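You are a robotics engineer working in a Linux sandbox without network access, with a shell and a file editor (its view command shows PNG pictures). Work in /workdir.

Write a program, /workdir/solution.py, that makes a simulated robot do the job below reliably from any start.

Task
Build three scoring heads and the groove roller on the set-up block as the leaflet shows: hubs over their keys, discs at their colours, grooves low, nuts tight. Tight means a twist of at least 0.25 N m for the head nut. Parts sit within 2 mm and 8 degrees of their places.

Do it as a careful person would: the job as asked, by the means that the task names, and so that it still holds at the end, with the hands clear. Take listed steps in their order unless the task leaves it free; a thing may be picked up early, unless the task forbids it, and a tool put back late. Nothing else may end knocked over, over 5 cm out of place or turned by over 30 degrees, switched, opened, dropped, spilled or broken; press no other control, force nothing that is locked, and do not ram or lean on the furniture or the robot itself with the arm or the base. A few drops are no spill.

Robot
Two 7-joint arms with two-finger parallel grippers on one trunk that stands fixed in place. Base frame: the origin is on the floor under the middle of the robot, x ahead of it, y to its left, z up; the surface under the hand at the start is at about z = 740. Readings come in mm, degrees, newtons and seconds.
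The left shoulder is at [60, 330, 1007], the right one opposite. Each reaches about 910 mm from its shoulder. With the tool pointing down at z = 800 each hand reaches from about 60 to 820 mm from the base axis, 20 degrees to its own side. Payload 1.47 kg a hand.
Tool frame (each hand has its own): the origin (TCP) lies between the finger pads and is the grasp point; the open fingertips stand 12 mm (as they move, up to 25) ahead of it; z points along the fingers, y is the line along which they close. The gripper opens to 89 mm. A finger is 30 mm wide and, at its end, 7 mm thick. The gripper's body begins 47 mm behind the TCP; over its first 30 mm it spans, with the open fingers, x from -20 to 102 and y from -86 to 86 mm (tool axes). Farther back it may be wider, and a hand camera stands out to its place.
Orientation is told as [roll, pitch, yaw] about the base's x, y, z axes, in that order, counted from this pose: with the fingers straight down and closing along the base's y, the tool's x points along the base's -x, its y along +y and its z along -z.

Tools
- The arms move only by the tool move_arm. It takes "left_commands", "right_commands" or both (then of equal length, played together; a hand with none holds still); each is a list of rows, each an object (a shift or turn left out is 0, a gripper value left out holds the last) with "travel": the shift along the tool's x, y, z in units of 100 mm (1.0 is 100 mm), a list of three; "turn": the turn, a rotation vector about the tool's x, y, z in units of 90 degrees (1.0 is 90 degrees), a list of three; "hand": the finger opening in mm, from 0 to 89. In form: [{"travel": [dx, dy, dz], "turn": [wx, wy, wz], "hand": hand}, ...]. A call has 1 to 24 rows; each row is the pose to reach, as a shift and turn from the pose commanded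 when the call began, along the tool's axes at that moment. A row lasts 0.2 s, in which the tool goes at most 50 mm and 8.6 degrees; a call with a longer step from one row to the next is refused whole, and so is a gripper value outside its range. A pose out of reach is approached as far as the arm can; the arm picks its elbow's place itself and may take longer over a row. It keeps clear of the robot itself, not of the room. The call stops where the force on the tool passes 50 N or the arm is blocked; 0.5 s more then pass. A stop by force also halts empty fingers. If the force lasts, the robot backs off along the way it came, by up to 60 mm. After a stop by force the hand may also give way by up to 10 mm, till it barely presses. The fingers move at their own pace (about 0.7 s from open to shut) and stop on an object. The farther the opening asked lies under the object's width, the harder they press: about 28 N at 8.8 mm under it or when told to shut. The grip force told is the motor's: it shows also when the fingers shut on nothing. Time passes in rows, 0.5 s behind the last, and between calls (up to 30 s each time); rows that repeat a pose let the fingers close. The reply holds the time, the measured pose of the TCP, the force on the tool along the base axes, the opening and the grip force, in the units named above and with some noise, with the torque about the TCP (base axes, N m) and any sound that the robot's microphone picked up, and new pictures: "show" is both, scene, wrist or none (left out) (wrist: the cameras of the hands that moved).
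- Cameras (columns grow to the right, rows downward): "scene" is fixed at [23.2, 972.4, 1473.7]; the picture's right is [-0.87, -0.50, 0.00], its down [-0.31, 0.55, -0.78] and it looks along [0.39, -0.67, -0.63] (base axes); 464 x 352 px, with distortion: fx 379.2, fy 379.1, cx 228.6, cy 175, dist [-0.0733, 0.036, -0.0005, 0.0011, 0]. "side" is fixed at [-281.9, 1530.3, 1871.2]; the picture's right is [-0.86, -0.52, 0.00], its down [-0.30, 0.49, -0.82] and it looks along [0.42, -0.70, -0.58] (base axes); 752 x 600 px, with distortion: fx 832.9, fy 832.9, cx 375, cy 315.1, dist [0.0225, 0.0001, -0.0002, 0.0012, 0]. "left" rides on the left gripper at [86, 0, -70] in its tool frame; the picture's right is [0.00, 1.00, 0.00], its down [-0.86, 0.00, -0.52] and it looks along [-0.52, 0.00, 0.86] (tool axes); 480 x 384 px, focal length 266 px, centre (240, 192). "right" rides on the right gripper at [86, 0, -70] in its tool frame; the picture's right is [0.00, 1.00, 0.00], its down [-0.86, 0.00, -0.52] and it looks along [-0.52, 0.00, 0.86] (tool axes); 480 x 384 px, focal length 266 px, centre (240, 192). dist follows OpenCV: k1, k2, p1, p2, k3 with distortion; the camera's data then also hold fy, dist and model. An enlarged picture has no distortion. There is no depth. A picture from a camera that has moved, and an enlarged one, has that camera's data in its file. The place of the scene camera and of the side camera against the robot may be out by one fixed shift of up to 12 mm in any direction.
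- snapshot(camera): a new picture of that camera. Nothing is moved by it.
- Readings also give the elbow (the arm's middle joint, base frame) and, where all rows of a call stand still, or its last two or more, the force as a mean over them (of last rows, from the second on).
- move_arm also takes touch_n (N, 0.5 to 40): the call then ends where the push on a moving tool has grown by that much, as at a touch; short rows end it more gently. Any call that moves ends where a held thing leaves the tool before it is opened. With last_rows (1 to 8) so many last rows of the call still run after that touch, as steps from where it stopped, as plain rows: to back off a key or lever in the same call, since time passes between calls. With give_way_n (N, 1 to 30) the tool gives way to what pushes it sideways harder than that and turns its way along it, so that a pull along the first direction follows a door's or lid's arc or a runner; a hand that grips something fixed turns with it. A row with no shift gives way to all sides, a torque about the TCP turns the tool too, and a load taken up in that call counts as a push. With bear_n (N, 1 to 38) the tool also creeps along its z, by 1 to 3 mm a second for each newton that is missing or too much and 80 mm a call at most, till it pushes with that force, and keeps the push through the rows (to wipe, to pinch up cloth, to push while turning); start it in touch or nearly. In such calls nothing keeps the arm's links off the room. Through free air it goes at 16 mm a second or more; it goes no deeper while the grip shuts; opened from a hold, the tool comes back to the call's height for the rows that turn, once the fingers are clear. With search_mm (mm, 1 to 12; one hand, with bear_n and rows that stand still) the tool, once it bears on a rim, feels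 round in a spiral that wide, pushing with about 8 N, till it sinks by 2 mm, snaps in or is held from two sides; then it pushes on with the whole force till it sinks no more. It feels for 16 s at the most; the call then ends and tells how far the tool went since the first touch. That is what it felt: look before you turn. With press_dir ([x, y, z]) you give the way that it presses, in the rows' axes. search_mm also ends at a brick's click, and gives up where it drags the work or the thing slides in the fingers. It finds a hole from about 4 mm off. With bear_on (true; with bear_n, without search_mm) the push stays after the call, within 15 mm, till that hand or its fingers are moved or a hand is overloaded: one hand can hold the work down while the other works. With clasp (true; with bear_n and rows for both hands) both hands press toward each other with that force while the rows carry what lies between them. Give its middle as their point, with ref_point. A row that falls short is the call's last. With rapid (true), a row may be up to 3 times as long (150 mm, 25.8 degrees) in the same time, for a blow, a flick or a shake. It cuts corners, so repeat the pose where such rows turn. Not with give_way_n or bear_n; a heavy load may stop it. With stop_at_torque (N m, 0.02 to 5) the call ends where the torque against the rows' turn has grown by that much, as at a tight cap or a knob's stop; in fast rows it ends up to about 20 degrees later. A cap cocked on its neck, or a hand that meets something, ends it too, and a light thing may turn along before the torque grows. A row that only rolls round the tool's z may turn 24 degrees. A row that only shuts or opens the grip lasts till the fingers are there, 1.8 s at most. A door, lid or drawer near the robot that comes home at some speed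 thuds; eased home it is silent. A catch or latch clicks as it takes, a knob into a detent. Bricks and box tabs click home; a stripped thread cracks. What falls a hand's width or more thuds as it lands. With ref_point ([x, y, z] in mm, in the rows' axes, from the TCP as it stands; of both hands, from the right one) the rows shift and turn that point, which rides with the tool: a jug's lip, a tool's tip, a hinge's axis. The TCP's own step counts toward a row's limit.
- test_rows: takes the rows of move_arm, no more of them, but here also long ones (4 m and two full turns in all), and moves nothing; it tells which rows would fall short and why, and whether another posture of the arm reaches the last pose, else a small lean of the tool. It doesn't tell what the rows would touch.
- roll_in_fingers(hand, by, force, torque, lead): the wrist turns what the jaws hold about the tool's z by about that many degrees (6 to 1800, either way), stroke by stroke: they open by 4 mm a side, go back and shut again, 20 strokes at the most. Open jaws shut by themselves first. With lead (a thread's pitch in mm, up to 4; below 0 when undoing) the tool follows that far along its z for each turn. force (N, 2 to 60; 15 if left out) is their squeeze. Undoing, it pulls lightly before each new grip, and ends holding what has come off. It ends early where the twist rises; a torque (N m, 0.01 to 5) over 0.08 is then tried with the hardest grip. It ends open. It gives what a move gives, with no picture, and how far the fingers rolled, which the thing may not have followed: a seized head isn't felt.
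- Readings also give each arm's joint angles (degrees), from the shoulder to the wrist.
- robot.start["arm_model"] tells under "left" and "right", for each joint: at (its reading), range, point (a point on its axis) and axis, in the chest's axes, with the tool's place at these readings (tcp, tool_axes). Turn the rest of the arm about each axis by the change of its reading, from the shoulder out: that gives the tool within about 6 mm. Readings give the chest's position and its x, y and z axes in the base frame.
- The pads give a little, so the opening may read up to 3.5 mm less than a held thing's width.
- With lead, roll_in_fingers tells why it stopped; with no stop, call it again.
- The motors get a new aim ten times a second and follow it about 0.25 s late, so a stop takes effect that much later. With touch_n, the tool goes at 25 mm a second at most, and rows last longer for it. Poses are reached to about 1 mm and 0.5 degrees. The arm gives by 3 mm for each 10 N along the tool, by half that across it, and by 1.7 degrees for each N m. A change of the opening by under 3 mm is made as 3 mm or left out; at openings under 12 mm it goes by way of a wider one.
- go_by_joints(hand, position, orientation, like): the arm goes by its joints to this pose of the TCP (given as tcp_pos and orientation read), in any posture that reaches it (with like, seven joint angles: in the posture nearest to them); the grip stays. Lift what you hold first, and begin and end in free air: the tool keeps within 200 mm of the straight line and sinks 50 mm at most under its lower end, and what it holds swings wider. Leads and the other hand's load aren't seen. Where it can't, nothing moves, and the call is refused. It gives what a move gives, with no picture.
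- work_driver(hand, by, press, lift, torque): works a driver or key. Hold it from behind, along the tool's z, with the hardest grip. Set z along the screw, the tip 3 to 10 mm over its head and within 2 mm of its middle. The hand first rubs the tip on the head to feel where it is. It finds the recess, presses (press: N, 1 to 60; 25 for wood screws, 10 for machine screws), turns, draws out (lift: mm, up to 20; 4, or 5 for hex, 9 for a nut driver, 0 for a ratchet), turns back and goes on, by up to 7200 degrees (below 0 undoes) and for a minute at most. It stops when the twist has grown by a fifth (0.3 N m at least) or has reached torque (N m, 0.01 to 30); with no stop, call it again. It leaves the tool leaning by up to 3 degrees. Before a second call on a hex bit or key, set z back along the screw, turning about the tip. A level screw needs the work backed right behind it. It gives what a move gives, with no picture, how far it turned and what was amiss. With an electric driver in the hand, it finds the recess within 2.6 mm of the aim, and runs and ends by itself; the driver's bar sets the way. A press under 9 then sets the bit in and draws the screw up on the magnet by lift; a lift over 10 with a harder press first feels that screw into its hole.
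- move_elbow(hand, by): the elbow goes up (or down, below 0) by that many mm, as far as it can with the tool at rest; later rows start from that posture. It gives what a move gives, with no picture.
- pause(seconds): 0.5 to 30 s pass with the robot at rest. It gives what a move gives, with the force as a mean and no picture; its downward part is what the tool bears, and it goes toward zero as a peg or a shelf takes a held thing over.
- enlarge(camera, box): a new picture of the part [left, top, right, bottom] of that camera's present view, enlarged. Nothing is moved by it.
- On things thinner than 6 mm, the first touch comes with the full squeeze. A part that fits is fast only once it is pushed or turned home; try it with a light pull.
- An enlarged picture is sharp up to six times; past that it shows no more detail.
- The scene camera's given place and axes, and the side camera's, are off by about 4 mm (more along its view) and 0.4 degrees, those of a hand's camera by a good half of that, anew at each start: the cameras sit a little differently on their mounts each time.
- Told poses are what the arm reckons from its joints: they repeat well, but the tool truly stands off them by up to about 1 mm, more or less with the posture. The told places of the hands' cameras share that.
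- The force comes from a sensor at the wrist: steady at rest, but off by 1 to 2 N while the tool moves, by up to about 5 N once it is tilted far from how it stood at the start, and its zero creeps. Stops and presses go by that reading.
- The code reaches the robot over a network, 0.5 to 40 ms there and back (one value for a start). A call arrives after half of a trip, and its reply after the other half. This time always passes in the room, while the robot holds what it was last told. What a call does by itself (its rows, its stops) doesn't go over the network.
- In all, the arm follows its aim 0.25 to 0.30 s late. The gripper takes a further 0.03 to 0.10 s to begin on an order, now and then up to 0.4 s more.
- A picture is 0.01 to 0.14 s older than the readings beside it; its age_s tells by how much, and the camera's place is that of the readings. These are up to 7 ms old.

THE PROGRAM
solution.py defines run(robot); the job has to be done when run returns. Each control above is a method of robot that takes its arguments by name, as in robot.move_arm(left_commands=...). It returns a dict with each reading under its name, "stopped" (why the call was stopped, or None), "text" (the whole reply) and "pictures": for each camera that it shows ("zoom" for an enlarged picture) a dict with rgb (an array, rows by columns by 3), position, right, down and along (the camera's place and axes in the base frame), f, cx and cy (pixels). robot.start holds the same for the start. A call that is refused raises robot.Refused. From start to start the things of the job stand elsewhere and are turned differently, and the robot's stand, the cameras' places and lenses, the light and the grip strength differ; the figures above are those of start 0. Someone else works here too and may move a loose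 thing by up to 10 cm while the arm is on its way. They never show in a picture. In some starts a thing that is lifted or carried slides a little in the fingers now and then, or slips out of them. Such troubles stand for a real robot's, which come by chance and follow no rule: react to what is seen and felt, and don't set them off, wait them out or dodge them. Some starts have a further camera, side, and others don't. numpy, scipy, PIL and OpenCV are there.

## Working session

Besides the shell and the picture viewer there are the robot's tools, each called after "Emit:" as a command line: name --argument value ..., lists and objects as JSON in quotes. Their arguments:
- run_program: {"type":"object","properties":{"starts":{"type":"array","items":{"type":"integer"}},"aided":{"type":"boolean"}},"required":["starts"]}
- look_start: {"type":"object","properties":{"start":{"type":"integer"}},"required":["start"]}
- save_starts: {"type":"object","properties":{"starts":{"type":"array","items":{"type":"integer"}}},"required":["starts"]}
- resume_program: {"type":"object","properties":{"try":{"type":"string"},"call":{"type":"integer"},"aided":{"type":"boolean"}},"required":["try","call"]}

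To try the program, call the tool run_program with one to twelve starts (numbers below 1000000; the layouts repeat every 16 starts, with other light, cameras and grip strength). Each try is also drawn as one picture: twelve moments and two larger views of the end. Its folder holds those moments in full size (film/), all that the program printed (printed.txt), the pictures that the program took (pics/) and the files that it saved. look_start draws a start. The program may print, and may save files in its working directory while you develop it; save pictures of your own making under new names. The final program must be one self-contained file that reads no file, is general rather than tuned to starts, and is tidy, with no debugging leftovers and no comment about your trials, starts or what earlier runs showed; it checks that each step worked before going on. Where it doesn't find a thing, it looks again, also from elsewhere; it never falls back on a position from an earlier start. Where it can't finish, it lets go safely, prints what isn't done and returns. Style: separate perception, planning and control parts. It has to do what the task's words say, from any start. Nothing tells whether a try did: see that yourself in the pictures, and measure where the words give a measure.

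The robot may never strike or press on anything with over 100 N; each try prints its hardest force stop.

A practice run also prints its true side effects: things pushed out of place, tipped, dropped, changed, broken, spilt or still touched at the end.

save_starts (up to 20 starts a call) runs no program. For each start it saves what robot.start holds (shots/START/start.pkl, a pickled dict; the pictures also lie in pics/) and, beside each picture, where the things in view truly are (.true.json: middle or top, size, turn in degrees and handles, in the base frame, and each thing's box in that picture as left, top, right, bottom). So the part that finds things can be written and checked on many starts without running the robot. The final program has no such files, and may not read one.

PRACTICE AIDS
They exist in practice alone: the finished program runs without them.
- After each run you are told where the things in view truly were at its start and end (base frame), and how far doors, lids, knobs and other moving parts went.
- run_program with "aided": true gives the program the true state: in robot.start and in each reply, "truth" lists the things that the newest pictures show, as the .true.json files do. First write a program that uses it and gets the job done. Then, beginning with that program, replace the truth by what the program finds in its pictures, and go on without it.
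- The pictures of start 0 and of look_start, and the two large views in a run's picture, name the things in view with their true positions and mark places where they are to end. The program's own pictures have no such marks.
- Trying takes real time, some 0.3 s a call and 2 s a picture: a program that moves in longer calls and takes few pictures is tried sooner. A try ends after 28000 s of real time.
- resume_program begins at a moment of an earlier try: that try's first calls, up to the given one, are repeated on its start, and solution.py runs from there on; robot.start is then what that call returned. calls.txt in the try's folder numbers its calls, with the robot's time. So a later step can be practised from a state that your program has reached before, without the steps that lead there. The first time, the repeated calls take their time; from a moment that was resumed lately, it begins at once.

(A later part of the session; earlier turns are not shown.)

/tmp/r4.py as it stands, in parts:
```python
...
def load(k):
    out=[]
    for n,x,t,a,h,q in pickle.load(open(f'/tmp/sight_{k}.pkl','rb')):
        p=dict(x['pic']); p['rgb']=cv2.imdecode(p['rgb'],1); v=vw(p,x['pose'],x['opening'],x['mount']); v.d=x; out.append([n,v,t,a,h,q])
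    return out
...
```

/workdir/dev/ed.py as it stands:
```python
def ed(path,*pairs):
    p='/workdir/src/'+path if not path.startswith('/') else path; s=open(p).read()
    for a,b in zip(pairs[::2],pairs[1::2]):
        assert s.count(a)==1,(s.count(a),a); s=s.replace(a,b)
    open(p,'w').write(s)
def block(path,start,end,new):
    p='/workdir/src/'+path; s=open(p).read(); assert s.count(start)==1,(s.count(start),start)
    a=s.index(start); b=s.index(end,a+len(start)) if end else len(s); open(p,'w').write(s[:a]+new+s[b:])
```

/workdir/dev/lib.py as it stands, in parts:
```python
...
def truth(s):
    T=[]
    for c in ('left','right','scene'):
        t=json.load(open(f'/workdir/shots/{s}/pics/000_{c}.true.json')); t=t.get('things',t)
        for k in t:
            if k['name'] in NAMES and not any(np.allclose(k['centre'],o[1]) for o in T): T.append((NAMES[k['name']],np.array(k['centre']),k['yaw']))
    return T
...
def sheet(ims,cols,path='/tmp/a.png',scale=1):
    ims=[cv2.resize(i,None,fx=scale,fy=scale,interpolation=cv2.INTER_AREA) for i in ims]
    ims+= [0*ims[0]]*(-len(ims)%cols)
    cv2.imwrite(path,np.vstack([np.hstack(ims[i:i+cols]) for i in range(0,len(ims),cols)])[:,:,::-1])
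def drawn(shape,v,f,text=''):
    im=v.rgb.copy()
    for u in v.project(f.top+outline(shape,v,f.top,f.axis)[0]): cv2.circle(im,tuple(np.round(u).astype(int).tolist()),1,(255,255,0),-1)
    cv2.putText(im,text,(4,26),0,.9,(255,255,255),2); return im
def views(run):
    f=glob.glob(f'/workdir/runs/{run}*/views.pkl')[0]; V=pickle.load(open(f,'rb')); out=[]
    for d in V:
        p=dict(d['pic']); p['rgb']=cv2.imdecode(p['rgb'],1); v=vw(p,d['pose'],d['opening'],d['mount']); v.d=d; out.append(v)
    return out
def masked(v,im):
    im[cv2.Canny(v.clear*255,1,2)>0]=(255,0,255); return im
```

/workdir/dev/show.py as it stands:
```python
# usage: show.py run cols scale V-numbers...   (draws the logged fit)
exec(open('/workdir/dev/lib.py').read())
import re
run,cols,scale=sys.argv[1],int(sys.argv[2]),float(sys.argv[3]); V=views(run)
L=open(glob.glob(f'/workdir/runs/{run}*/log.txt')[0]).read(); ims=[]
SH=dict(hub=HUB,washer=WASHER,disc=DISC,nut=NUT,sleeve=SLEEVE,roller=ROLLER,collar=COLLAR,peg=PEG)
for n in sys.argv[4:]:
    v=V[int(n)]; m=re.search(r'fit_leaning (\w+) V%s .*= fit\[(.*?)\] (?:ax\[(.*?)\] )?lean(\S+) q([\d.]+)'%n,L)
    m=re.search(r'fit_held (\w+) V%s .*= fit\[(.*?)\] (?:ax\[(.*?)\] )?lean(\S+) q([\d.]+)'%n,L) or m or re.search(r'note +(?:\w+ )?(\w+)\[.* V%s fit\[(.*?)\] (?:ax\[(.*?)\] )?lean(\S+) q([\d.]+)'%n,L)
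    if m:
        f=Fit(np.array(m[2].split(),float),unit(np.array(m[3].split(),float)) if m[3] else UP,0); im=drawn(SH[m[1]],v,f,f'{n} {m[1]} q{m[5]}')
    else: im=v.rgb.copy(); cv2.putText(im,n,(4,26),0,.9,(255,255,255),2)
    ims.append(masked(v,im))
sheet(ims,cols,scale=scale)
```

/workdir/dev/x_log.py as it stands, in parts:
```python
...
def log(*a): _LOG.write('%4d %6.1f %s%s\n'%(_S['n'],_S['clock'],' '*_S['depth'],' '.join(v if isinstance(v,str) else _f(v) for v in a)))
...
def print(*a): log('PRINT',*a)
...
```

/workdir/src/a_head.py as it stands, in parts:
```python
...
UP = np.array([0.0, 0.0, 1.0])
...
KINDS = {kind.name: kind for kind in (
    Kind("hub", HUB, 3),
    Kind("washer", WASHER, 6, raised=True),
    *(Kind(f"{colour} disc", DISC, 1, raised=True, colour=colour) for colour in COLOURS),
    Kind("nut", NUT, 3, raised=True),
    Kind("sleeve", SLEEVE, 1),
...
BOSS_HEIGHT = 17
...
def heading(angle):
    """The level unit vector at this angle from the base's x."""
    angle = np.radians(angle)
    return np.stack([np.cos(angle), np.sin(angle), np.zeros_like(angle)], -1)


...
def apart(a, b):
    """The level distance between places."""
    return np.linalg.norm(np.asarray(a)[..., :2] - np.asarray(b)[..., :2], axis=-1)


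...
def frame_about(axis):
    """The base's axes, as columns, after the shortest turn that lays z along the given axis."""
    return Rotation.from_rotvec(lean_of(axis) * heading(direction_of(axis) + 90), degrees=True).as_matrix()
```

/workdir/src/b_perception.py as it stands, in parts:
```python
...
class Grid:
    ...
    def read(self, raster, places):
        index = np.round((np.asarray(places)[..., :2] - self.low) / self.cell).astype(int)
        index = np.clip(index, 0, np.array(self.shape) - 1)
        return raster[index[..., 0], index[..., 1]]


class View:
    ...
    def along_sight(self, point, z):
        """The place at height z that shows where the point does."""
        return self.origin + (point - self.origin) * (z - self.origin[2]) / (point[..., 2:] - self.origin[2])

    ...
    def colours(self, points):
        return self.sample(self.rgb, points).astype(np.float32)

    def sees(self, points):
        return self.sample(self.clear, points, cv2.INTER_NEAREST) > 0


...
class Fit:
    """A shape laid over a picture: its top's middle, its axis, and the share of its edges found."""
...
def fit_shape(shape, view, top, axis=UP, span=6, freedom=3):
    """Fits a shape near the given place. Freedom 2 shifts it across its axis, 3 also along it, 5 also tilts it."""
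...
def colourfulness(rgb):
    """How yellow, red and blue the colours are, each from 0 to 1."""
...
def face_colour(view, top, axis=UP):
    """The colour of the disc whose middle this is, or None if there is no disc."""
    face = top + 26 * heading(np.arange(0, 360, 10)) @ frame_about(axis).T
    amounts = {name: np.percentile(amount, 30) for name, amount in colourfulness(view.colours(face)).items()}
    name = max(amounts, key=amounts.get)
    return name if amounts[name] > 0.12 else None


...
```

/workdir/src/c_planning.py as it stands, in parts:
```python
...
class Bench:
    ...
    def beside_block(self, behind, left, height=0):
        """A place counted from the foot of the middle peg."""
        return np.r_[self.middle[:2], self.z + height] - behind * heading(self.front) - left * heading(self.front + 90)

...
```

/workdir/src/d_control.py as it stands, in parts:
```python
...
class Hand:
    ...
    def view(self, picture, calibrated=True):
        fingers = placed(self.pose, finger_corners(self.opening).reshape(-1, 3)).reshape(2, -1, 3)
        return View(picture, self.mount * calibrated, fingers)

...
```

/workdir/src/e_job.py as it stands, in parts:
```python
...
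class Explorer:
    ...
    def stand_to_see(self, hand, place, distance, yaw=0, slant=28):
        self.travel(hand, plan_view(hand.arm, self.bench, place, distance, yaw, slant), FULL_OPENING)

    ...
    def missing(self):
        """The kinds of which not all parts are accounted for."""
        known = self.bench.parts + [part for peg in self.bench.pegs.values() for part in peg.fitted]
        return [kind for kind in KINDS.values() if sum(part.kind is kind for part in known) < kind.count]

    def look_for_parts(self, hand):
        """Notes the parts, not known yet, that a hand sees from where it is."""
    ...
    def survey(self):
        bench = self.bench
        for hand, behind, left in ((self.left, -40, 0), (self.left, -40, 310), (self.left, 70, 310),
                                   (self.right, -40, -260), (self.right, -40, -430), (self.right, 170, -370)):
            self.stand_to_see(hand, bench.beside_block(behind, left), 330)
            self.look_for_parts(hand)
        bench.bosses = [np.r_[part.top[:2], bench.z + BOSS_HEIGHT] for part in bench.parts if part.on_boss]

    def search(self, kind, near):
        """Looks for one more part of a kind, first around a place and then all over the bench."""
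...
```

Emit:
run_program --starts '[109,110,111,113,114,117]'

```text
start 109: the program ran to its end; ended at 1264 s after 593 calls; force stops 0; side effects: none; picture: runs/025_start109/film.png
truly, at the start (base frame, mm): head hub middle [521.0, 22.0, 754.0], turned -11.0 degrees; head washer middle [511.0, 616.0, 759.0], turned -91.0 degrees; yellow head disc middle [705.0, 515.0, 758.0], turned -91.0 degrees; head washer middle [509.0, 518.0, 759.0], turned -91.0 degrees; head hub middle [520.0, -110.0, 754.0], turned -157.0 degrees; head washer middle [508.0, 420.0, 759.0], turned -91.0 degrees; red head disc middle [704.0, 417.0, 758.0], turned -21.0 degrees; head washer middle [609.0, 614.0, 759.0], turned -91.0 degrees; head hub middle [520.0, -236.0, 754.0], turned -178.0 degrees; head washer middle [607.0, 516.0, 759.0], turned -91.0 degrees; blue head disc middle [707.0, 613.0, 758.0], turned 49.0 degrees; head washer middle [606.0, 418.0, 759.0], turned -91.0 degrees; bearing sleeve middle [531.0, 253.0, 773.0], turned 39.0 degrees; groove roller middle [751.0, -61.0, 760.0], turned -28.0 degrees; end collar middle [872.0, -192.0, 746.0], turned -63.0 degrees; head nut middle [657.0, -6.0, 761.0], turned -95.0 degrees
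truly, at the end (base frame, mm): head hub middle [647.0, 314.0, 768.0], turned -92.0 degrees; head washer middle [647.0, 126.0, 771.0], turned -145.0 degrees; yellow head disc middle [647.0, 314.0, 768.0], turned -111.0 degrees; head washer middle [647.0, 314.0, 771.0], turned -118.0 degrees; head hub middle [647.0, 220.0, 768.0], turned -92.0 degrees; head washer middle [647.0, 220.0, 765.0], turned -114.0 degrees; red head disc middle [647.0, 220.0, 768.0], turned -38.0 degrees; head washer middle [647.0, 220.0, 771.0], turned -129.0 degrees; head hub middle [647.0, 126.0, 768.0], turned -93.0 degrees; head washer middle [647.0, 126.0, 765.0], turned -133.0 degrees; blue head disc middle [647.0, 126.0, 768.0], turned 3.0 degrees; head washer middle [647.0, 314.0, 765.0], turned -107.0 degrees; bearing sleeve middle [741.0, 173.0, 787.0], turned 36.0 degrees; groove roller middle [741.0, 173.0, 787.0], turned -25.0 degrees; end collar middle [741.0, 172.0, 813.0], turned -77.0 degrees; head nut middle [647.0, 314.0, 777.0], turned -108.0 degrees

start 110: the program ran to its end; ended at 1395 s after 649 calls; force stops 0; side effects: none; picture: runs/025_start110/film.png
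truly, at the start (base frame, mm): head hub middle [492.0, -92.0, 754.0], turned -123.0 degrees; head washer middle [502.0, 456.0, 759.0], turned -90.0 degrees; yellow head disc middle [698.0, 359.0, 758.0], turned -90.0 degrees; head washer middle [502.0, 358.0, 759.0], turned -90.0 degrees; head hub middle [485.0, -212.0, 754.0], turned -93.0 degrees; head washer middle [503.0, 260.0, 759.0], turned -90.0 degrees; red head disc middle [699.0, 261.0, 758.0], turned -20.0 degrees; head washer middle [600.0, 456.0, 759.0], turned -90.0 degrees; head hub middle [450.0, -342.0, 754.0], turned 83.0 degrees; head washer middle [600.0, 358.0, 759.0], turned -90.0 degrees; blue head disc middle [698.0, 457.0, 758.0], turned 50.0 degrees; head washer middle [601.0, 260.0, 759.0], turned -90.0 degrees; bearing sleeve middle [491.0, 126.0, 773.0], turned 16.0 degrees; groove roller middle [857.0, -228.0, 760.0], turned 158.0 degrees; end collar middle [715.0, -162.0, 746.0], turned 36.0 degrees; head nut middle [600.0, -151.0, 761.0], turned -85.0 degrees
truly, at the end (base frame, mm): head hub middle [597.0, 164.0, 768.0], turned -91.0 degrees; head washer middle [597.0, -24.0, 771.0], turned -142.0 degrees; yellow head disc middle [597.0, 164.0, 768.0], turned -111.0 degrees; head washer middle [598.0, 164.0, 771.0], turned -114.0 degrees; head hub middle [597.0, 70.0, 768.0], turned -93.0 degrees; head washer middle [597.0, 69.0, 765.0], turned -110.0 degrees; red head disc middle [597.0, 69.0, 768.0], turned -42.0 degrees; head washer middle [597.0, 69.0, 771.0], turned -131.0 degrees; head hub middle [597.0, -24.0, 768.0], turned -93.0 degrees; head washer middle [597.0, -24.0, 765.0], turned -127.0 degrees; blue head disc middle [597.0, -24.0, 768.0], turned 5.0 degrees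; head washer middle [597.0, 164.0, 765.0], turned -100.0 degrees; bearing sleeve middle [691.0, 23.0, 787.0], turned 19.0 degrees; groove roller middle [691.0, 23.0, 787.0], turned 157.0 degrees; end collar middle [691.0, 23.0, 813.0], turned 22.0 degrees; head nut middle [597.0, 164.0, 777.0], turned -95.0 degrees

start 111: the program ran to its end; ended at 1202 s after 552 calls; force stops 0; side effects: none; picture: runs/025_start111/film.png
truly, at the start (base frame, mm): head hub middle [533.0, 25.0, 754.0], turned 105.0 degrees; head washer middle [527.0, 631.0, 759.0], turned -88.0 degrees; yellow head disc middle [726.0, 538.0, 758.0], turned -88.0 degrees; head washer middle [530.0, 533.0, 759.0], turned -88.0 degrees; head hub middle [545.0, -73.0, 754.0], turned -105.0 degrees; head washer middle [533.0, 435.0, 759.0], turned -88.0 degrees; red head disc middle [729.0, 440.0, 758.0], turned -18.0 degrees; head washer middle [625.0, 634.0, 759.0], turned -88.0 degrees; head hub middle [518.0, -231.0, 754.0], turned -92.0 degrees; head washer middle [628.0, 536.0, 759.0], turned -88.0 degrees; blue head disc middle [723.0, 636.0, 758.0], turned 52.0 degrees; head washer middle [631.0, 438.0, 759.0], turned -88.0 degrees; bearing sleeve middle [904.0, -154.0, 773.0], turned 131.0 degrees; groove roller middle [783.0, -56.0, 760.0], turned 2.0 degrees; end collar middle [731.0, -180.0, 746.0], turned -119.0 degrees; head nut middle [622.0, 28.0, 761.0], turned -87.0 degrees
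truly, at the end (base frame, mm): head hub middle [647.0, 314.0, 768.0], turned -93.0 degrees; head washer middle [647.0, 126.0, 771.0], turned -143.0 degrees; yellow head disc middle [647.0, 314.0, 768.0], turned -110.0 degrees; head washer middle [647.0, 314.0, 771.0], turned -118.0 degrees; head hub middle [647.0, 220.0, 768.0], turned -92.0 degrees; head washer middle [647.0, 219.0, 765.0], turned -117.0 degrees; red head disc middle [647.0, 220.0, 768.0], turned -43.0 degrees; head washer middle [647.0, 220.0, 771.0], turned -131.0 degrees; head hub middle [647.0, 126.0, 768.0], turned -93.0 degrees; head washer middle [647.0, 125.0, 765.0], turned -130.0 degrees; blue head disc middle [647.0, 125.0, 768.0], turned 10.0 degrees; head washer middle [647.0, 313.0, 765.0], turned -106.0 degrees; bearing sleeve middle [741.0, 173.0, 787.0], turned 118.0 degrees; groove roller middle [741.0, 172.0, 787.0], turned 1.0 degrees; end collar middle [740.0, 173.0, 813.0], turned -116.0 degrees; head nut middle [647.0, 314.0, 777.0], turned -98.0 degrees

start 113: the program ran to its end; ended at 1257 s after 592 calls; force stops 0; side effects: none; picture: runs/025_start113/film.png
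truly, at the start (base frame, mm): head hub middle [533.0, -4.0, 754.0], turned -87.0 degrees; head washer middle [536.0, 592.0, 759.0], turned -91.0 degrees; yellow head disc middle [730.0, 492.0, 758.0], turned -91.0 degrees; head washer middle [534.0, 494.0, 759.0], turned -91.0 degrees; head hub middle [553.0, -144.0, 754.0], turned -159.0 degrees; head washer middle [533.0, 396.0, 759.0], turned -91.0 degrees; red head disc middle [729.0, 394.0, 758.0], turned -21.0 degrees; head washer middle [634.0, 591.0, 759.0], turned -91.0 degrees; head hub middle [528.0, -232.0, 754.0], turned -70.0 degrees; head washer middle [632.0, 493.0, 759.0], turned -91.0 degrees; blue head disc middle [732.0, 590.0, 758.0], turned 49.0 degrees; head washer middle [631.0, 395.0, 759.0], turned -91.0 degrees; bearing sleeve middle [538.0, 113.0, 773.0], turned 39.0 degrees; groove roller middle [742.0, -158.0, 760.0], turned -75.0 degrees; end collar middle [861.0, -213.0, 746.0], turned -82.0 degrees; head nut middle [645.0, -42.0, 761.0], turned -90.0 degrees
truly, at the end (base frame, mm): head hub middle [647.0, 264.0, 768.0], turned -92.0 degrees; head washer middle [647.0, 76.0, 771.0], turned -145.0 degrees; yellow head disc middle [647.0, 264.0, 768.0], turned -112.0 degrees; head washer middle [647.0, 264.0, 771.0], turned -119.0 degrees; head hub middle [647.0, 170.0, 768.0], turned -93.0 degrees; head washer middle [647.0, 170.0, 765.0], turned -124.0 degrees; red head disc middle [647.0, 170.0, 768.0], turned -45.0 degrees; head washer middle [647.0, 170.0, 771.0], turned -135.0 degrees; head hub middle [647.0, 76.0, 768.0], turned -93.0 degrees; head washer middle [647.0, 75.0, 765.0], turned -130.0 degrees; blue head disc middle [647.0, 76.0, 768.0], turned 4.0 degrees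; head washer middle [647.0, 264.0, 765.0], turned -108.0 degrees; bearing sleeve middle [741.0, 123.0, 787.0], turned 42.0 degrees; groove roller middle [741.0, 123.0, 787.0], turned -75.0 degrees; end collar middle [741.0, 123.0, 813.0], turned -81.0 degrees; head nut middle [647.0, 264.0, 777.0], turned -101.0 degrees

start 114: the program ran to its end; ended at 1186 s after 717 calls; force stops 0; side effects: none; picture: runs/025_start114/film.png
truly, at the start (base frame, mm): head hub middle [471.0, -66.0, 754.0], turned 153.0 degrees; head washer middle [464.0, 493.0, 759.0], turned -90.0 degrees; yellow head disc middle [661.0, 395.0, 758.0], turned -90.0 degrees; head washer middle [465.0, 395.0, 759.0], turned -90.0 degrees; head hub middle [493.0, -205.0, 754.0], turned 134.0 degrees; head washer middle [465.0, 297.0, 759.0], turned -90.0 degrees; red head disc middle [661.0, 297.0, 758.0], turned -20.0 degrees; head washer middle [562.0, 493.0, 759.0], turned -90.0 degrees; head hub middle [557.0, -376.0, 754.0], turned 13.0 degrees; head washer middle [563.0, 395.0, 759.0], turned -90.0 degrees; blue head disc middle [660.0, 493.0, 758.0], turned 50.0 degrees; head washer middle [563.0, 297.0, 759.0], turned -90.0 degrees; bearing sleeve middle [464.0, 13.0, 773.0], turned -136.0 degrees; groove roller middle [873.0, -210.0, 760.0], turned 155.0 degrees; end collar middle [852.0, -341.0, 746.0], turned 92.0 degrees; head nut middle [695.0, -122.0, 761.0], turned -88.0 degrees
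truly, at the end (base frame, mm): head hub middle [597.0, 164.0, 768.0], turned -89.0 degrees; head washer middle [464.0, 493.0, 759.0], turned -90.0 degrees; yellow head disc middle [661.0, 395.0, 758.0], turned -90.0 degrees; head washer middle [465.0, 395.0, 759.0], turned -90.0 degrees; head hub middle [597.0, 70.0, 768.0], turned -89.0 degrees; head washer middle [597.0, 70.0, 765.0], turned -112.0 degrees; red head disc middle [661.0, 297.0, 758.0], turned -20.0 degrees; head washer middle [562.0, 493.0, 759.0], turned -90.0 degrees; head hub middle [597.0, -24.0, 768.0], turned -90.0 degrees; head washer middle [597.0, -24.0, 765.0], turned -133.0 degrees; blue head disc middle [660.0, 493.0, 758.0], turned 50.0 degrees; head washer middle [597.0, 164.0, 765.0], turned -105.0 degrees; bearing sleeve middle [464.0, 13.0, 773.0], turned -136.0 degrees; groove roller middle [873.0, -210.0, 760.0], turned 155.0 degrees; end collar middle [852.0, -341.0, 746.0], turned 92.0 degrees; head nut middle [695.0, -122.0, 761.0], turned -88.0 degrees

start 117: the program ran to its end; ended at 1268 s after 592 calls; force stops 0; side effects: none; picture: runs/025_start117/film.png
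truly, at the start (base frame, mm): head hub middle [513.0, 6.0, 754.0], turned -31.0 degrees; head washer middle [524.0, 554.0, 759.0], turned -83.0 degrees; yellow head disc middle [730.0, 479.0, 758.0], turned -83.0 degrees; head washer middle [535.0, 456.0, 759.0], turned -83.0 degrees; head hub middle [530.0, -157.0, 754.0], turned -171.0 degrees; head washer middle [546.0, 359.0, 759.0], turned -83.0 degrees; red head disc middle [741.0, 381.0, 758.0], turned -13.0 degrees; head washer middle [621.0, 565.0, 759.0], turned -83.0 degrees; head hub middle [477.0, -244.0, 754.0], turned 146.0 degrees; head washer middle [633.0, 468.0, 759.0], turned -83.0 degrees; blue head disc middle [719.0, 576.0, 758.0], turned 57.0 degrees; head washer middle [644.0, 370.0, 759.0], turned -83.0 degrees; bearing sleeve middle [538.0, 206.0, 773.0], turned -69.0 degrees; groove roller middle [763.0, -97.0, 760.0], turned -123.0 degrees; end collar middle [721.0, -300.0, 746.0], turned -85.0 degrees; head nut middle [617.0, -52.0, 761.0], turned -78.0 degrees
truly, at the end (base frame, mm): head hub middle [647.0, 264.0, 768.0], turned -93.0 degrees; head washer middle [647.0, 76.0, 771.0], turned -137.0 degrees; yellow head disc middle [647.0, 264.0, 768.0], turned -110.0 degrees; head washer middle [647.0, 264.0, 771.0], turned -113.0 degrees; head hub middle [647.0, 170.0, 768.0], turned -91.0 degrees; head washer middle [647.0, 170.0, 765.0], turned -101.0 degrees; red head disc middle [647.0, 170.0, 768.0], turned -36.0 degrees; head washer middle [647.0, 170.0, 771.0], turned -124.0 degrees; head hub middle [647.0, 76.0, 768.0], turned -92.0 degrees; head washer middle [647.0, 76.0, 765.0], turned -125.0 degrees; blue head disc middle [647.0, 76.0, 768.0], turned 7.0 degrees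; head washer middle [647.0, 264.0, 765.0], turned -99.0 degrees; bearing sleeve middle [741.0, 123.0, 787.0], turned -74.0 degrees; groove roller middle [741.0, 123.0, 787.0], turned -120.0 degrees; end collar middle [740.0, 123.0, 813.0], turned -85.0 degrees; head nut middle [647.0, 264.0, 777.0], turned -94.0 degrees
```

```bash
cd /workdir; python3 dev/sum.py 025 | cut -c1-140 | head -70; grep -c "torque asked" runs/025*/log.txt
```

```text
== 025_start109  593 1264.1  fits 18
     93  120.9 hold#2 hub V48 moved [0.0, 0.0, -2.1] lean 1.1 q 0.76
    142  201.4 hold#1 hub V62 moved [1.1, 2.6, -5.2] lean 0.6 q 0.71
== 025_start110  649 1395.4  fits 18
    99 129.3 PRINT Hub for the red peg: the hub is not where it should be
    105 139.9 found hub V52 fit[422.1 -193.0 766.9] ax[0.003 0.007 1.000] lean0.4 q0.66 = None 
    249  375.1 hold#1 disc V98 moved [1.1, -0.5, 0.3] lean 2.6 q 0.94
    444  808.2 SLIP left nut from 527.3 -115.3 772.8 at 508.0 -77.2 782.4 dt 2.1
    448 815.1 found nut V155 fit[518.8 -96.4 745.1] ax[-0.022 0.005 1.000] lean1.3 q0.90 = None 
    572 1259.5 hold#1 roller V186 moved [0.1, 0.9, -3.7] lean 0.2 q 0.70
    595 1299.6 hold#1 roller V192 moved [-0.1, -0.5, -6.0] lean 0.5 q 0.80
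    616 1339.8 SLIP right collar from 715.0 -161.4 774.6 at 618.9 -101.0 798.1 dt 3.6
    622 1353.2 found collar V198 fit[644.4 -103.4 752.4] ax[0.005 0.004 1.000] lean0.4 q0.90 = None 
== 025_start111  552 1202.0  fits 18
    443  998.5 hold#1 sleeve V138 moved [0.4, -0.6, 3.5] lean 0.3 q 0.76
== 025_start113  592 1256.5  fits 18
== 025_start114  717 1186.0  fits 7
    715 1173.1 PRINT Stopped: no yellow disc was found. Not done: yellow disc on the yellow peg, red disc on the red peg, blue disc on the b
== 025_start117  592 1268.0  fits 18
runs/025_start109/log.txt:3
runs/025_start110/log.txt:3
runs/025_start111/log.txt:3
runs/025_start113/log.txt:3
runs/025_start114/log.txt:0
runs/025_start117/log.txt:3
```

```bash
cd /workdir; grep -n "identify\|>look_for_parts" runs/025_start114/log.txt | sed 's/  */ /g' | head -44 | cut -c1-150; grep -n "661\.\|66[0-3]\.[0-9] 39[0-9]" runs/025_start114/log.txt | sed 's/  */ /g' | cut -c1-170 | head
```

```text
8: 33 55.6 >look_for_parts left
9: 35 55.6 identify V15 [563.9 298.2 758.6] [739.2 756.2] = (washer, fit[562.4 297.5 760.9] lean0.0 q0.80) 
11: 36 55.6 identify V16 [694.4 -208.8 764.2] [739.2 756.2] = (nut, fit[696.8 -210.5 762.8] lean0.0 q0.90) 
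13: 37 55.6 identify V17 [463.4 14.7 805.2] [739.2 756.2] = (sleeve, fit[463.4 13.8 803.3] lean0.0 q0.81) 
15: 38 55.6 identify V18 [469.4 -64.8 767.2] [739.2 756.2] = (hub, fit[470.5 -65.8 765.4] lean0.0 q0.73) 
18: 39 55.6 identify V19 [662.9 397.2 758.6] [739.2 756.2] = (nut, fit[660.4 395.5 760.1] lean0.0 q0.54) 
20: 40 55.6 identify V20 [734.9 136.2 805.2] [739.2 756.2] = None 
21: 41 55.6 identify V21 [661.4 299.7 758.6] [739.2 756.2] = (red disc, fit[659.2 296.4 761.1] lean0.0 q0.97) 
23: 42 55.6 identify V22 [464.9 290.7 767.2] [739.2 756.2] = (washer, fit[464.8 297.9 760.2] lean0.0 q0.77) 
25: 43 55.6 identify V23 [748.4 175.2 805.2] [739.2 756.2] = None 
27: 45 62.4 >look_for_parts left
28: 47 62.4 identify V25 [562.1 395.7 759.5] [739.2 756.2] = (washer, fit[561.7 395.5 759.9] lean0.0 q0.79) 
30: 48 62.4 identify V26 [659.6 493.2 758.6] [739.2 756.2] = (blue disc, fit[659.5 493.5 759.0] lean0.0 q0.98) 
32: 49 62.4 identify V27 [464.6 395.7 759.5] [739.2 756.2] = (washer, fit[463.8 395.4 760.5] lean0.0 q0.98) 
34: 50 62.4 identify V28 [562.1 493.2 759.5] [739.2 756.2] = (washer, fit[561.9 493.7 759.8] lean0.0 q0.70) 
36: 51 62.4 identify V29 [464.6 493.2 758.6] [739.2 756.2] = (washer, fit[463.8 493.3 760.4] lean0.0 q0.80) 
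38: 52 66.8 >look_for_parts left
39: 54 71.5 >look_for_parts right
40: 56 71.5 identify V32 [848.2 -337.4 751.9] [739.2 756.2] = (collar, fit[856.5 -340.0 748.1] lean0.0 q0.89) 
42: 57 71.5 identify V33 [692.2 -122.9 764.2] [739.2 756.2] = (nut, fit[697.2 -121.3 759.5] lean0.0 q0.83) 
44: 58 71.5 identify V34 [494.2 -205.4 767.2] [739.2 756.2] = (hub, fit[494.7 -205.9 763.4] lean0.0 q0.76) 
47: 59 71.5 identify V35 [698.2 -296.9 764.2] [739.2 756.2] = (nut, fit[702.4 -297.7 761.3] lean0.0 q0.84) 
48: 60 71.5 identify V36 [558.7 -374.9 767.2] [739.2 756.2] = (hub, fit[559.7 -376.2 764.2] lean0.0 q0.74) 
51: 61 71.5 identify V37 [864.7 -206.9 779.2] [739.2 756.2] = (roller, fit[879.2 -208.7 773.6] lean0.0 q0.78) 
53: 62 71.5 identify V38 [584.2 55.6 767.2] [739.2 756.2] = None 
54: 63 76.3 >look_for_parts right
55: 65 76.3 identify V40 [703.1 -297.5 758.6] [739.2 756.2] = (nut, fit[702.4 -297.5 760.1] lean0.0 q0.84) 
56: 66 79.2 >look_for_parts right
57: 68 79.2 identify V42 [703.7 -299.7 758.6] [739.2 756.2] = (nut, fit[702.3 -299.1 759.1] lean0.0 q0.84) 
254: 241 373.1 >look_for_parts right
256: 245 378.8 >look_for_parts right
258: 251 393.5 >look_for_parts right
260: 255 398.9 >look_for_parts right
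262: 264 414.8 >look_for_parts right
264: 269 425.2 >look_for_parts right
266: 273 432.7 >look_for_parts right
267: 275 432.7 identify V115 [702.1 -302.7 758.6] [739.2 756.2] = (nut, fit[700.4 -299.9 764.1] lean0.0 q0.76) 
269: 277 439.4 >look_for_parts right
271: 280 444.4 >look_for_parts right
273: 287 449.6 >look_for_parts right
275: 291 463.1 >look_for_parts right
276: 293 463.1 identify V128 [697.1 -303.8 758.6] [739.2 756.2] = (nut, fit[701.0 -300.1 764.1] lean0.0 q0.87) 
278: 299 468.2 >look_for_parts right
279: 301 468.2 identify V135 [697.3 -300.4 758.6] [739.2 756.2] = (nut, fit[700.7 -299.4 764.2] lean0.0 q0.87) 
18: 39 55.6 identify V19 [662.9 397.2 758.6] [739.2 756.2] = (nut, fit[660.4 395.5 760.1] lean0.0 q0.54) 
19: 39 55.6 note nut[660.4 395.5 760.1] V19 fit[660.4 395.5 760.1] lean0.0 q0.54 = None 
21: 41 55.6 identify V21 [661.4 299.7 758.6] [739.2 756.2] = (red disc, fit[659.2 296.4 761.1] lean0.0 q0.97) 
```

```bash
cd /workdir; python3 dev/show.py 025_start114 3 0.8 14 19 21 24 26 16; cat > /tmp/col.py <<'E'
exec(open('/workdir/dev/lib.py').read())
import re
for f in sorted(glob.glob('/workdir/runs/0[12]*/log.txt')):
    run=f.split('/')[3]
    if run<'017' or run[:3] in('019','020','021','022','023'): continue
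    L=open(f).read(); V=None; out=[]
    ms=list(re.finditer(r'identify +V(\d+) .*= \((yellow disc|washer|nut), fit\[(.*?)\]',L))
    if not ms: continue
    V=views(run); seen=set()
    for m in ms:
        v=V[int(m[1])]; top=np.array(m[3].split(),float)
        if m[2]=='yellow disc' or (run.endswith('114') and m[1]=='19'):
            rgb=v.colours(top+26*heading(np.arange(0,360,10)))
            am={k:round(float(np.percentile(a,30)),2) for k,a in colourfulness(rgb).items()}
            wood=v.colours(top+10*heading(np.arange(0,360,10)))
            print(run,m[2],np.median(rgb,0),am,'wood',np.median(wood,0),round(float(np.percentile(colourfulness(wood)['yellow'],30)),2))
E
python3 /tmp/col.py
```

```text
017_start16 yellow disc [176. 145.  41.] {'yellow': 0.54, 'red': 0.0, 'blue': 0.0} wood [147.5 119.   82.5] 0.17
017_start19 yellow disc [180. 151.  44.] {'yellow': 0.57, 'red': 0.0, 'blue': 0.0} wood [150. 125.  88.] 0.22
017_start20 yellow disc [163. 130.  31.] {'yellow': 0.49, 'red': 0.0, 'blue': 0.0} wood [136. 106.  67.] 0.16
017_start22 yellow disc [162.  139.   39.5] {'yellow': 0.63, 'red': 0.0, 'blue': 0.0} wood [134. 113.  80.] 0.27
018_start0 yellow disc [183. 152.  43.] {'yellow': 0.56, 'red': 0.0, 'blue': 0.0} wood [152.5 124.5  86. ] 0.2
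024_start103 yellow disc [140.  116.   30.5] {'yellow': 0.54, 'red': 0.0, 'blue': 0.0} wood [113.5  92.5  63.5] 0.22
024_start104 yellow disc [183.  151.   41.5] {'yellow': 0.55, 'red': 0.0, 'blue': 0.0} wood [152.5 124.5  82.5] 0.2
024_start105 yellow disc [156. 133.  37.] {'yellow': 0.6, 'red': 0.0, 'blue': 0.0} wood [128.5 108.   76. ] 0.24
024_start106 yellow disc [162. 154.  48.] {'yellow': 0.44, 'red': 0.0, 'blue': 0.0} wood [136.  126.5  94.5] 0.11
024_start107 yellow disc [139. 121.  34.] {'yellow': 0.64, 'red': 0.0, 'blue': 0.0} wood [115.  99.  71.] 0.27
024_start108 yellow disc [129.5 101.   28. ] {'yellow': 0.4, 'red': 0.0, 'blue': 0.0} wood [108.  84.  57.] 0.11
025_start109 yellow disc [148. 122.  34.] {'yellow': 0.52, 'red': 0.0, 'blue': 0.0} wood [120.   98.5  70. ] 0.2
025_start110 yellow disc [150. 138.  43.] {'yellow': 0.51, 'red': 0.0, 'blue': 0.0} wood [123.  112.5  84. ] 0.16
025_start111 yellow disc [146.  116.5  30. ] {'yellow': 0.47, 'red': 0.0, 'blue': 0.0} wood [121.  95.  63.] 0.13
025_start113 yellow disc [132. 111.  30.] {'yellow': 0.59, 'red': 0.0, 'blue': 0.0} wood [107.  90.  63.] 0.25
025_start114 nut [141.  120.   32.5] {'yellow': 0.0, 'red': 0.0, 'blue': 0.0} wood [115.   98.   67.5] 0.23
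025_start117 yellow disc [118. 100.  29.] {'yellow': 0.55, 'red': 0.0, 'blue': 0.0} wood [96.5 81.  59.5] 0.22
```

View /tmp/a.png

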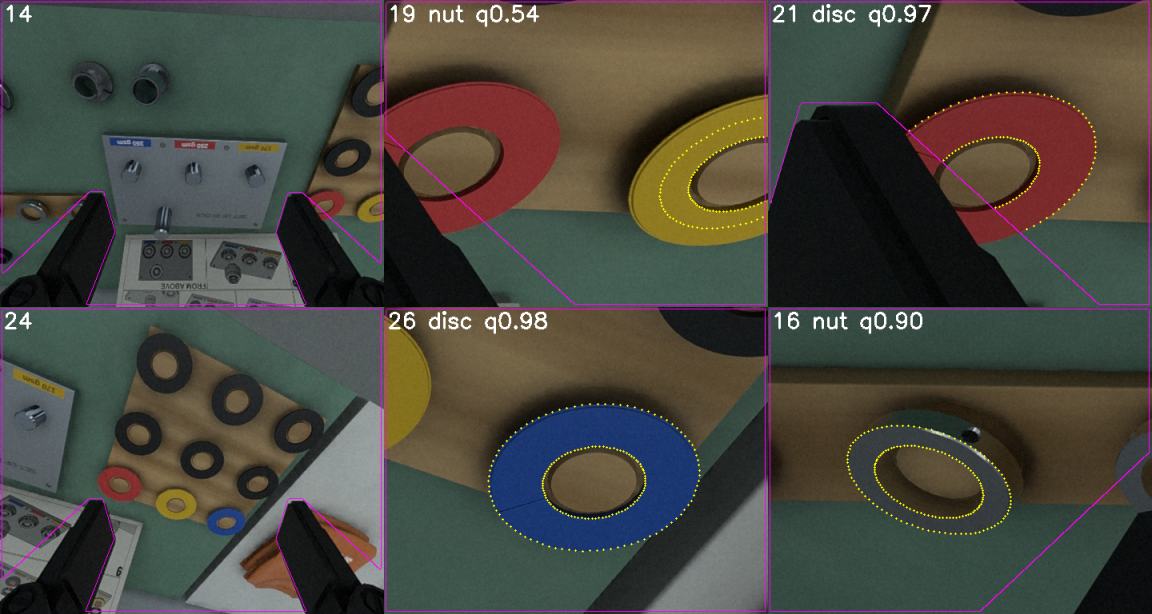

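```bash
cd /workdir; cat > /tmp/idq.py <<'E'
exec(open('/workdir/dev/lib.py').read())
import re,os,collections
lay={}
for d in os.listdir('/workdir/shots'):
    t=json.load(open(f'/workdir/shots/{d}/pics/000_side.true.json')) if os.path.exists(f'/workdir/shots/{d}/pics/000_side.true.json') else None
    lay.setdefault(int(d)%16,truth(d))
Q=collections.defaultdict(list)
for f in sorted(glob.glob('/workdir/runs/0[12]*/log.txt')):
    run=f.split('/')[3]
    if run<'015' or run[:3] in('019','020'): continue
    s=int(run.split('start')[1]); L=open(f).read(); L=L.split('>fit')[0]; V=views(run)
    for m in re.finditer(r'identify +V(\d+) .*= \(([a-z ]+), fit\[(.*?)\].*q([\d.]+)',L):
        top=np.array(m[3].split(),float); q=float(m[4]); v=V[int(m[1])]
        T=lay[s%16]; near=min(T,key=lambda t:apart(t[1],top)); d=apart(near[1],top)
        vis=v.sees(top+KINDS[m[2]].shape.radius*heading(np.arange(0,360,10))).mean()
        ok=(near[0]==m[2] and d<15) or (m[2]=='nut' and d>30)
        Q[m[2].split()[-1]].append(q)
        if not ok or q<.64 or vis<.7: print(run,'V'+m[1],m[2],top,'q',q,'vis %.2f'%vis,'' if ok else 'FALSE near %s %.0f'%(near[0],d))
for k,v in Q.items(): print(k,len(v),np.percentile(v,[0,5,25,50]).round(2))
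E
python3 /tmp/idq.py | cut -c1-120 | tail -60
```

```text
015_start16 V20 hub [403.3  57.3 766.1] q 0.63 vis 1.00 
015_start19 V16 washer [382.9 441.4 760.8] q 0.58 vis 0.75 
015_start22 V20 roller [ 636.1 -191.5  780. ] q 0.82 vis 0.64 
015_start22 V39 sleeve [ 818.7 -123.4  799.2] q 0.56 vis 1.00 
016_start2 V18 yellow disc [659.8 394.9 759.9] q 0.97 vis 0.64 
016_start2 V20 washer [464.9 297.3 760.4] q 0.8 vis 0.61 
016_start2 V23 red disc [660.4 297.5 759.6] q 0.97 vis 0.58 
016_start22 V21 roller [ 636.3 -191.7  780.1] q 0.86 vis 0.61 
016_start22 V42 sleeve [ 818.9 -123.2  799.1] q 0.55 vis 1.00 
017_start19 V16 washer [382.4 439.6 759.7] q 0.73 vis 0.69 
017_start19 V20 hub [367.9   1.7 767.8] q 0.82 vis 0.69 
017_start20 V16 washer [461.8 335.4 759. ] q 0.74 vis 0.69 
017_start20 V20 roller [ 691.4 -180.4  780.9] q 0.81 vis 0.67 
017_start20 V23 red disc [657.5 327.3 758.3] q 0.98 vis 0.53 
017_start22 V21 roller [ 635.8 -191.9  780.7] q 0.87 vis 0.61 
017_start22 V41 sleeve [ 818.8 -123.2  799.3] q 0.55 vis 1.00 
021_start5 V25 washer [636.7 470.  759.5] q 0.61 vis 0.50 
022_start5 V24 washer [636.  469.9 759.8] q 0.63 vis 0.53 
023_start5 V24 washer [636.2 469.8 759.5] q 0.58 vis 0.53 
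024_start103 V20 washer [612.2 368.7 760. ] q 0.68 vis 0.67 
024_start103 V22 yellow disc [708.9 358.7 759.5] q 0.98 vis 0.58 
024_start103 V32 washer [691.6 263.6 769. ] q 0.66 vis 0.72 FALSE near red disc 10
024_start104 V19 washer [593.9 526.4 761.6] q 0.64 vis 0.64 
024_start104 V21 yellow disc [690.4 525.3 761.6] q 0.95 vis 0.61 
024_start105 V21 roller [ 802.5 -167.   776.3] q 0.83 vis 0.61 
024_start105 V24 nut [ 601.9 -114.3  764. ] q 0.74 vis 0.69 
024_start106 V22 washer [592.1 358.2 759.9] q 0.68 vis 0.64 
024_start106 V25 roller [ 721.4 -196.8  777.5] q 0.86 vis 0.61 
024_start107 V18 washer [544.9 478.7 760. ] q 0.76 vis 0.67 
024_start107 V23 yellow disc [621.9 590.1 761. ] q 0.93 vis 0.56 
024_start108 V17 red disc [601.8 284.1 760. ] q 0.95 vis 0.69 
024_start108 V18 washer [406.8 292.3 760.5] q 0.78 vis 0.61 
024_start108 V19 washer [601.2 376.2 765.4] q 0.65 vis 0.61 FALSE near yellow disc 9
025_start109 V21 washer [608.8 519.2 757.3] q 0.59 vis 0.56 
025_start109 V22 roller [754.2 -63.1 777.2] q 0.81 vis 0.56 
025_start110 V20 washer [601.1 357.6 758.8] q 0.65 vis 0.61 
025_start110 V21 yellow disc [698.1 357.1 758.9] q 0.93 vis 0.64 
025_start111 V23 washer [628.9 539.2 757.2] q 0.69 vis 0.50 
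025_start111 V38 collar [ 729.7 -182.9  751.9] q 0.91 vis 0.69 
025_start113 V18 washer [534.9 396.2 761.4] q 0.65 vis 0.64 
025_start114 V19 nut [660.4 395.5 760.1] q 0.54 vis 0.58 FALSE near yellow disc 1
025_start114 V21 red disc [659.2 296.4 761.1] q 0.97 vis 0.56 
025_start114 V22 washer [464.8 297.9 760.2] q 0.77 vis 0.53 
025_start117 V23 washer [633.9 468.8 760.6] q 0.7 vis 0.58 
washer 177 [0.58 0.66 0.75 0.79]
disc 85 [0.86 0.9  0.93 0.96]
sleeve 29 [0.55 0.55 0.75 0.77]
nut 90 [0.54 0.71 0.81 0.85]
hub 87 [0.63 0.68 0.72 0.75]
roller 29 [0.72 0.75 0.78 0.81]
collar 29 [0.8  0.83 0.87 0.89]
```

```bash
cd /workdir; cat > /tmp/two.py <<'E'
exec(open('/workdir/dev/lib.py').read())
import re
ims=[]
for run,n in (('024_start103',32),('024_start108',19),('017_start22',41),('025_start109',21),('015_start19',16),('023_start5',24)):
    v=views(run)[n]; L=open(f'/workdir/runs/{run}/log.txt').read()
    m=re.search(r'identify +V%d (.*)= \(([a-z ]+), fit\[(.*?)\].*q([\d.]+)'%n,L); print(run,m[1])
    ims.append(masked(v,drawn(KINDS[m[2]].shape,v,Fit(np.array(m[3].split(),float),UP,0),f'{run[-3:]} {m[2]} {m[4]}')))
sheet(ims,3,scale=.8)
E
python3 /tmp/two.py; grep -n "identify\|>look_for_parts" runs/024_start103/log.txt | sed 's/  */ /g' | sed -n 8,22p | cut -c1-130;  awk '$1>=180 && $1<=196' runs/024_start108/log.txt | sed 's/  */ /g' | grep "PRINT\|identify\|fit_lean\|>search" | cut -c1-150
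```

```text
024_start103 [700.5 261.5 759.5] [740.1 757.1] 
024_start108 [607.8 382.9 759.2] [739.8 756.8] 
017_start22 [805.7 -123.1 805.5] [739.5 756.5] 
025_start109 [606.6 515.1 759.0] [739.6 756.6] 
015_start19 [379.3 431.8 772.0] [744.0 761.0] 
023_start5 [635.0 468.4 759.9] [740.5 757.5] 
22: 42 56.4 identify V21 [462.0 -112.5 768.1] [740.1 757.1] = (hub, fit[461.4 -113.7 767.4] lean0.0 q0.73) 
25: 43 56.4 identify V22 [709.5 358.5 759.5] [740.1 757.1] = (yellow disc, fit[708.9 358.7 759.5] lean0.0 q0.98) 
27: 44 56.4 identify V23 [750.0 37.5 806.1] [740.1 757.1] = None 
28: 45 56.4 identify V24 [762.0 72.0 806.1] [740.1 757.1] = None 
29: 46 56.4 identify V25 [769.5 184.5 806.1] [740.1 757.1] = None 
30: 47 56.4 identify V26 [745.5 -37.5 806.1] [740.1 757.1] = None 
31: 48 63.5 >look_for_parts left
32: 50 63.5 identify V28 [718.5 456.5 759.5] [740.1 757.1] = (blue disc, fit[718.9 456.8 759.4] lean0.0 q0.99) 
34: 51 63.5 identify V29 [514.5 377.0 760.4] [740.1 757.1] = (washer, fit[514.6 377.5 761.2] lean0.0 q0.97) 
36: 52 63.5 identify V30 [621.0 465.5 759.5] [740.1 757.1] = (washer, fit[621.5 466.1 760.3] lean0.0 q0.82) 
38: 53 63.5 identify V31 [523.5 476.0 760.4] [740.1 757.1] = (washer, fit[523.8 475.1 760.6] lean0.0 q0.89) 
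40: 54 63.5 identify V32 [700.5 261.5 759.5] [740.1 757.1] = (washer, fit[691.6 263.6 769.0] lean0.0 q0.66) 
41: 55 67.6 >look_for_parts left
42: 57 67.6 identify V34 [700.7 262.3 759.5] [740.1 757.1] = (red disc, fit[700.3 262.1 759.9] lean0.0 q0.96) 
44: 58 72.4 >look_for_parts right
 182 261.2 fit_leaning washer V76 [606.2 382.3 760.1] [0.000 0.000 1.000] 12 = fit[603.9 380.9 763.0] lean0.0 q0.65 
 182 261.2 PRINT Washer for the blue peg: the washer is not where it should be
 183 262.4 >search washer [606.2 382.3 760.1]
 188 264.5 identify V80 [605.7 381.9 759.2] [739.8 756.8] = (yellow disc, fit[606.1 382.6 759.2] lean0.0 q0.99) 
 194 273.5 identify V85 [412.1 490.1 760.1] [739.8 756.8] = (washer, fit[414.1 488.4 760.8] lean0.0 q0.66) 
```

View /tmp/a.png

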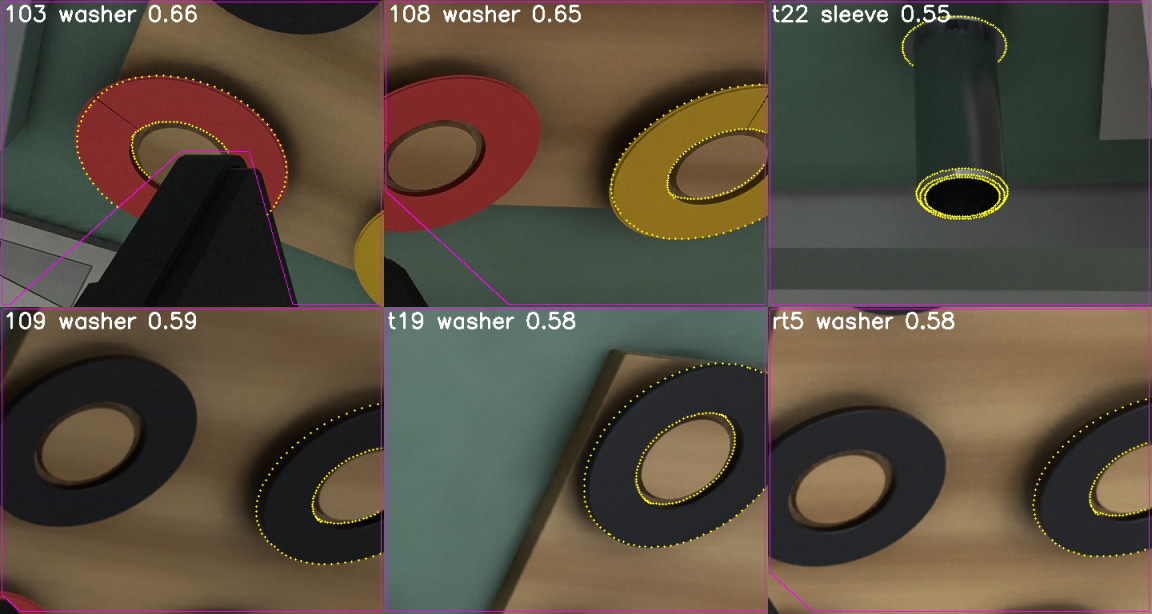

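```bash
cd /workdir; python3 - <<'E'
exec(open('dev/ed.py').read())
block('b_perception.py','def face_colour(','def keyway_direction','''def face_colour(view, top, axis):
    """The colour of the disc whose middle this is, as far as its face is in sight, or None if it has none."""
    face = top + 26 * heading(np.arange(0, 360, 10)) @ frame_about(axis).T
    seen = view.sees(face)
    if not seen.any():
        return None
    amounts = {name: np.percentile(amount, 30) for name, amount in colourfulness(view.colours(face[seen])).items()}
    name = max(amounts, key=amounts.get)
    return name if amounts[name] > 0.12 else None


def shows(kind, view, fit, least_quality):
    """Whether a fit has found a part of this kind."""
    return fit.quality > least_quality and (not kind.shape.thin or face_colour(view, fit.top, fit.axis) == kind.colour)


def identify(view, place, supports):
    """Which upright part an enlarged picture shows near a place: (kind, fit), or None."""
    fits, found = {}, []
    for kind in KINDS.values():
        shape, tops = kind.shape, np.array(supports) + kind.shape.height
        if shape not in fits:
            fits[shape] = fit_shape(shape, view, view.along_sight(place, tops.max() if kind.raised else tops.min()), span=12)
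        fit = fits[shape]
        in_sight = view.sees(fit.top + shape.radius * heading(np.arange(0, 360, 10))).mean()
        if shows(kind, view, fit, 0.52) and in_sight > 0.5 and np.abs(tops - fit.top[2]).min() < 9:
            found.append((kind, fit))
    return max(found, key=lambda finding: finding[1].quality, default=None)


''')
block('e_job.py','    def survey(self):','    def search(','''    def survey(self):
        """Looks for all parts; if they do not add up, afresh and from other sides."""
        bench = self.bench
        for yaw in (0, 40, -20):
            bench.parts = []
            for hand, behind, left in ((self.left, -40, 0), (self.left, -40, 310), (self.left, 70, 310),
                                       (self.right, -40, -260), (self.right, -40, -430), (self.right, 170, -370)):
                self.stand_to_see(hand, bench.beside_block(behind, left), 330, yaw * hand.arm.sign)
                self.look_for_parts(hand)
            if not self.missing():
                break
        bench.bosses = [np.r_[part.top[:2], bench.z + BOSS_HEIGHT] for part in bench.parts if part.on_boss]

''')
E
cat > /tmp/idq2.py <<'E'
exec(open('/workdir/dev/lib.py').read())
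import re,os,collections,time
lay={}
for d in os.listdir('/workdir/shots'): lay.setdefault(int(d)%16,truth(d))
n=same=0; t0=time.time()
for f in sorted(glob.glob('/workdir/runs/0[12]*/log.txt')):
    run=f.split('/')[3]
    if run[:3] not in('017','024','025'): continue
    s=int(run.split('start')[1]); L=open(f).read(); V=views(run); cut=L.index('>fit')
    for m in re.finditer(r'identify +V(\d+) \[(.*?)\] \[(.*?)\] = (?:\(([a-z ]+), fit|None)',L):
        v=V[int(m[1])]; r=identify(v,np.array(m[2].split(),float),np.array(m[3].split(),float)); n+=1
        new=r[0].name if r else None
        if new==m[4]: same+=1; continue
        p=r[1].top if r else np.array(m[2].split(),float); near=min(lay[s%16],key=lambda t:apart(t[1],p))
        print(run,'V'+m[1],'survey' if m.start()<cut else 'later','was',m[4],'now',new,'q%.2f'%r[1].quality if r else '',p.round(),'| nearest at start:',near[0],'%.0f'%apart(near[1],p))
print(n,same,(time.time()-t0)/n)
E
python3 /tmp/idq2.py | cut -c1-140
```

```text
024_start103 V32 survey was washer now red disc q0.94 [700. 262. 760.] | nearest at start: red disc 1
024_start108 V19 survey was washer now yellow disc q0.96 [606. 382. 760.] | nearest at start: yellow disc 2
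025_start111 V23 survey was washer now None  [627. 537. 759.] | nearest at start: washer 1
025_start114 V19 survey was nut now yellow disc q0.96 [659. 394. 762.] | nearest at start: yellow disc 3
394 390 0.22485940407980518
```

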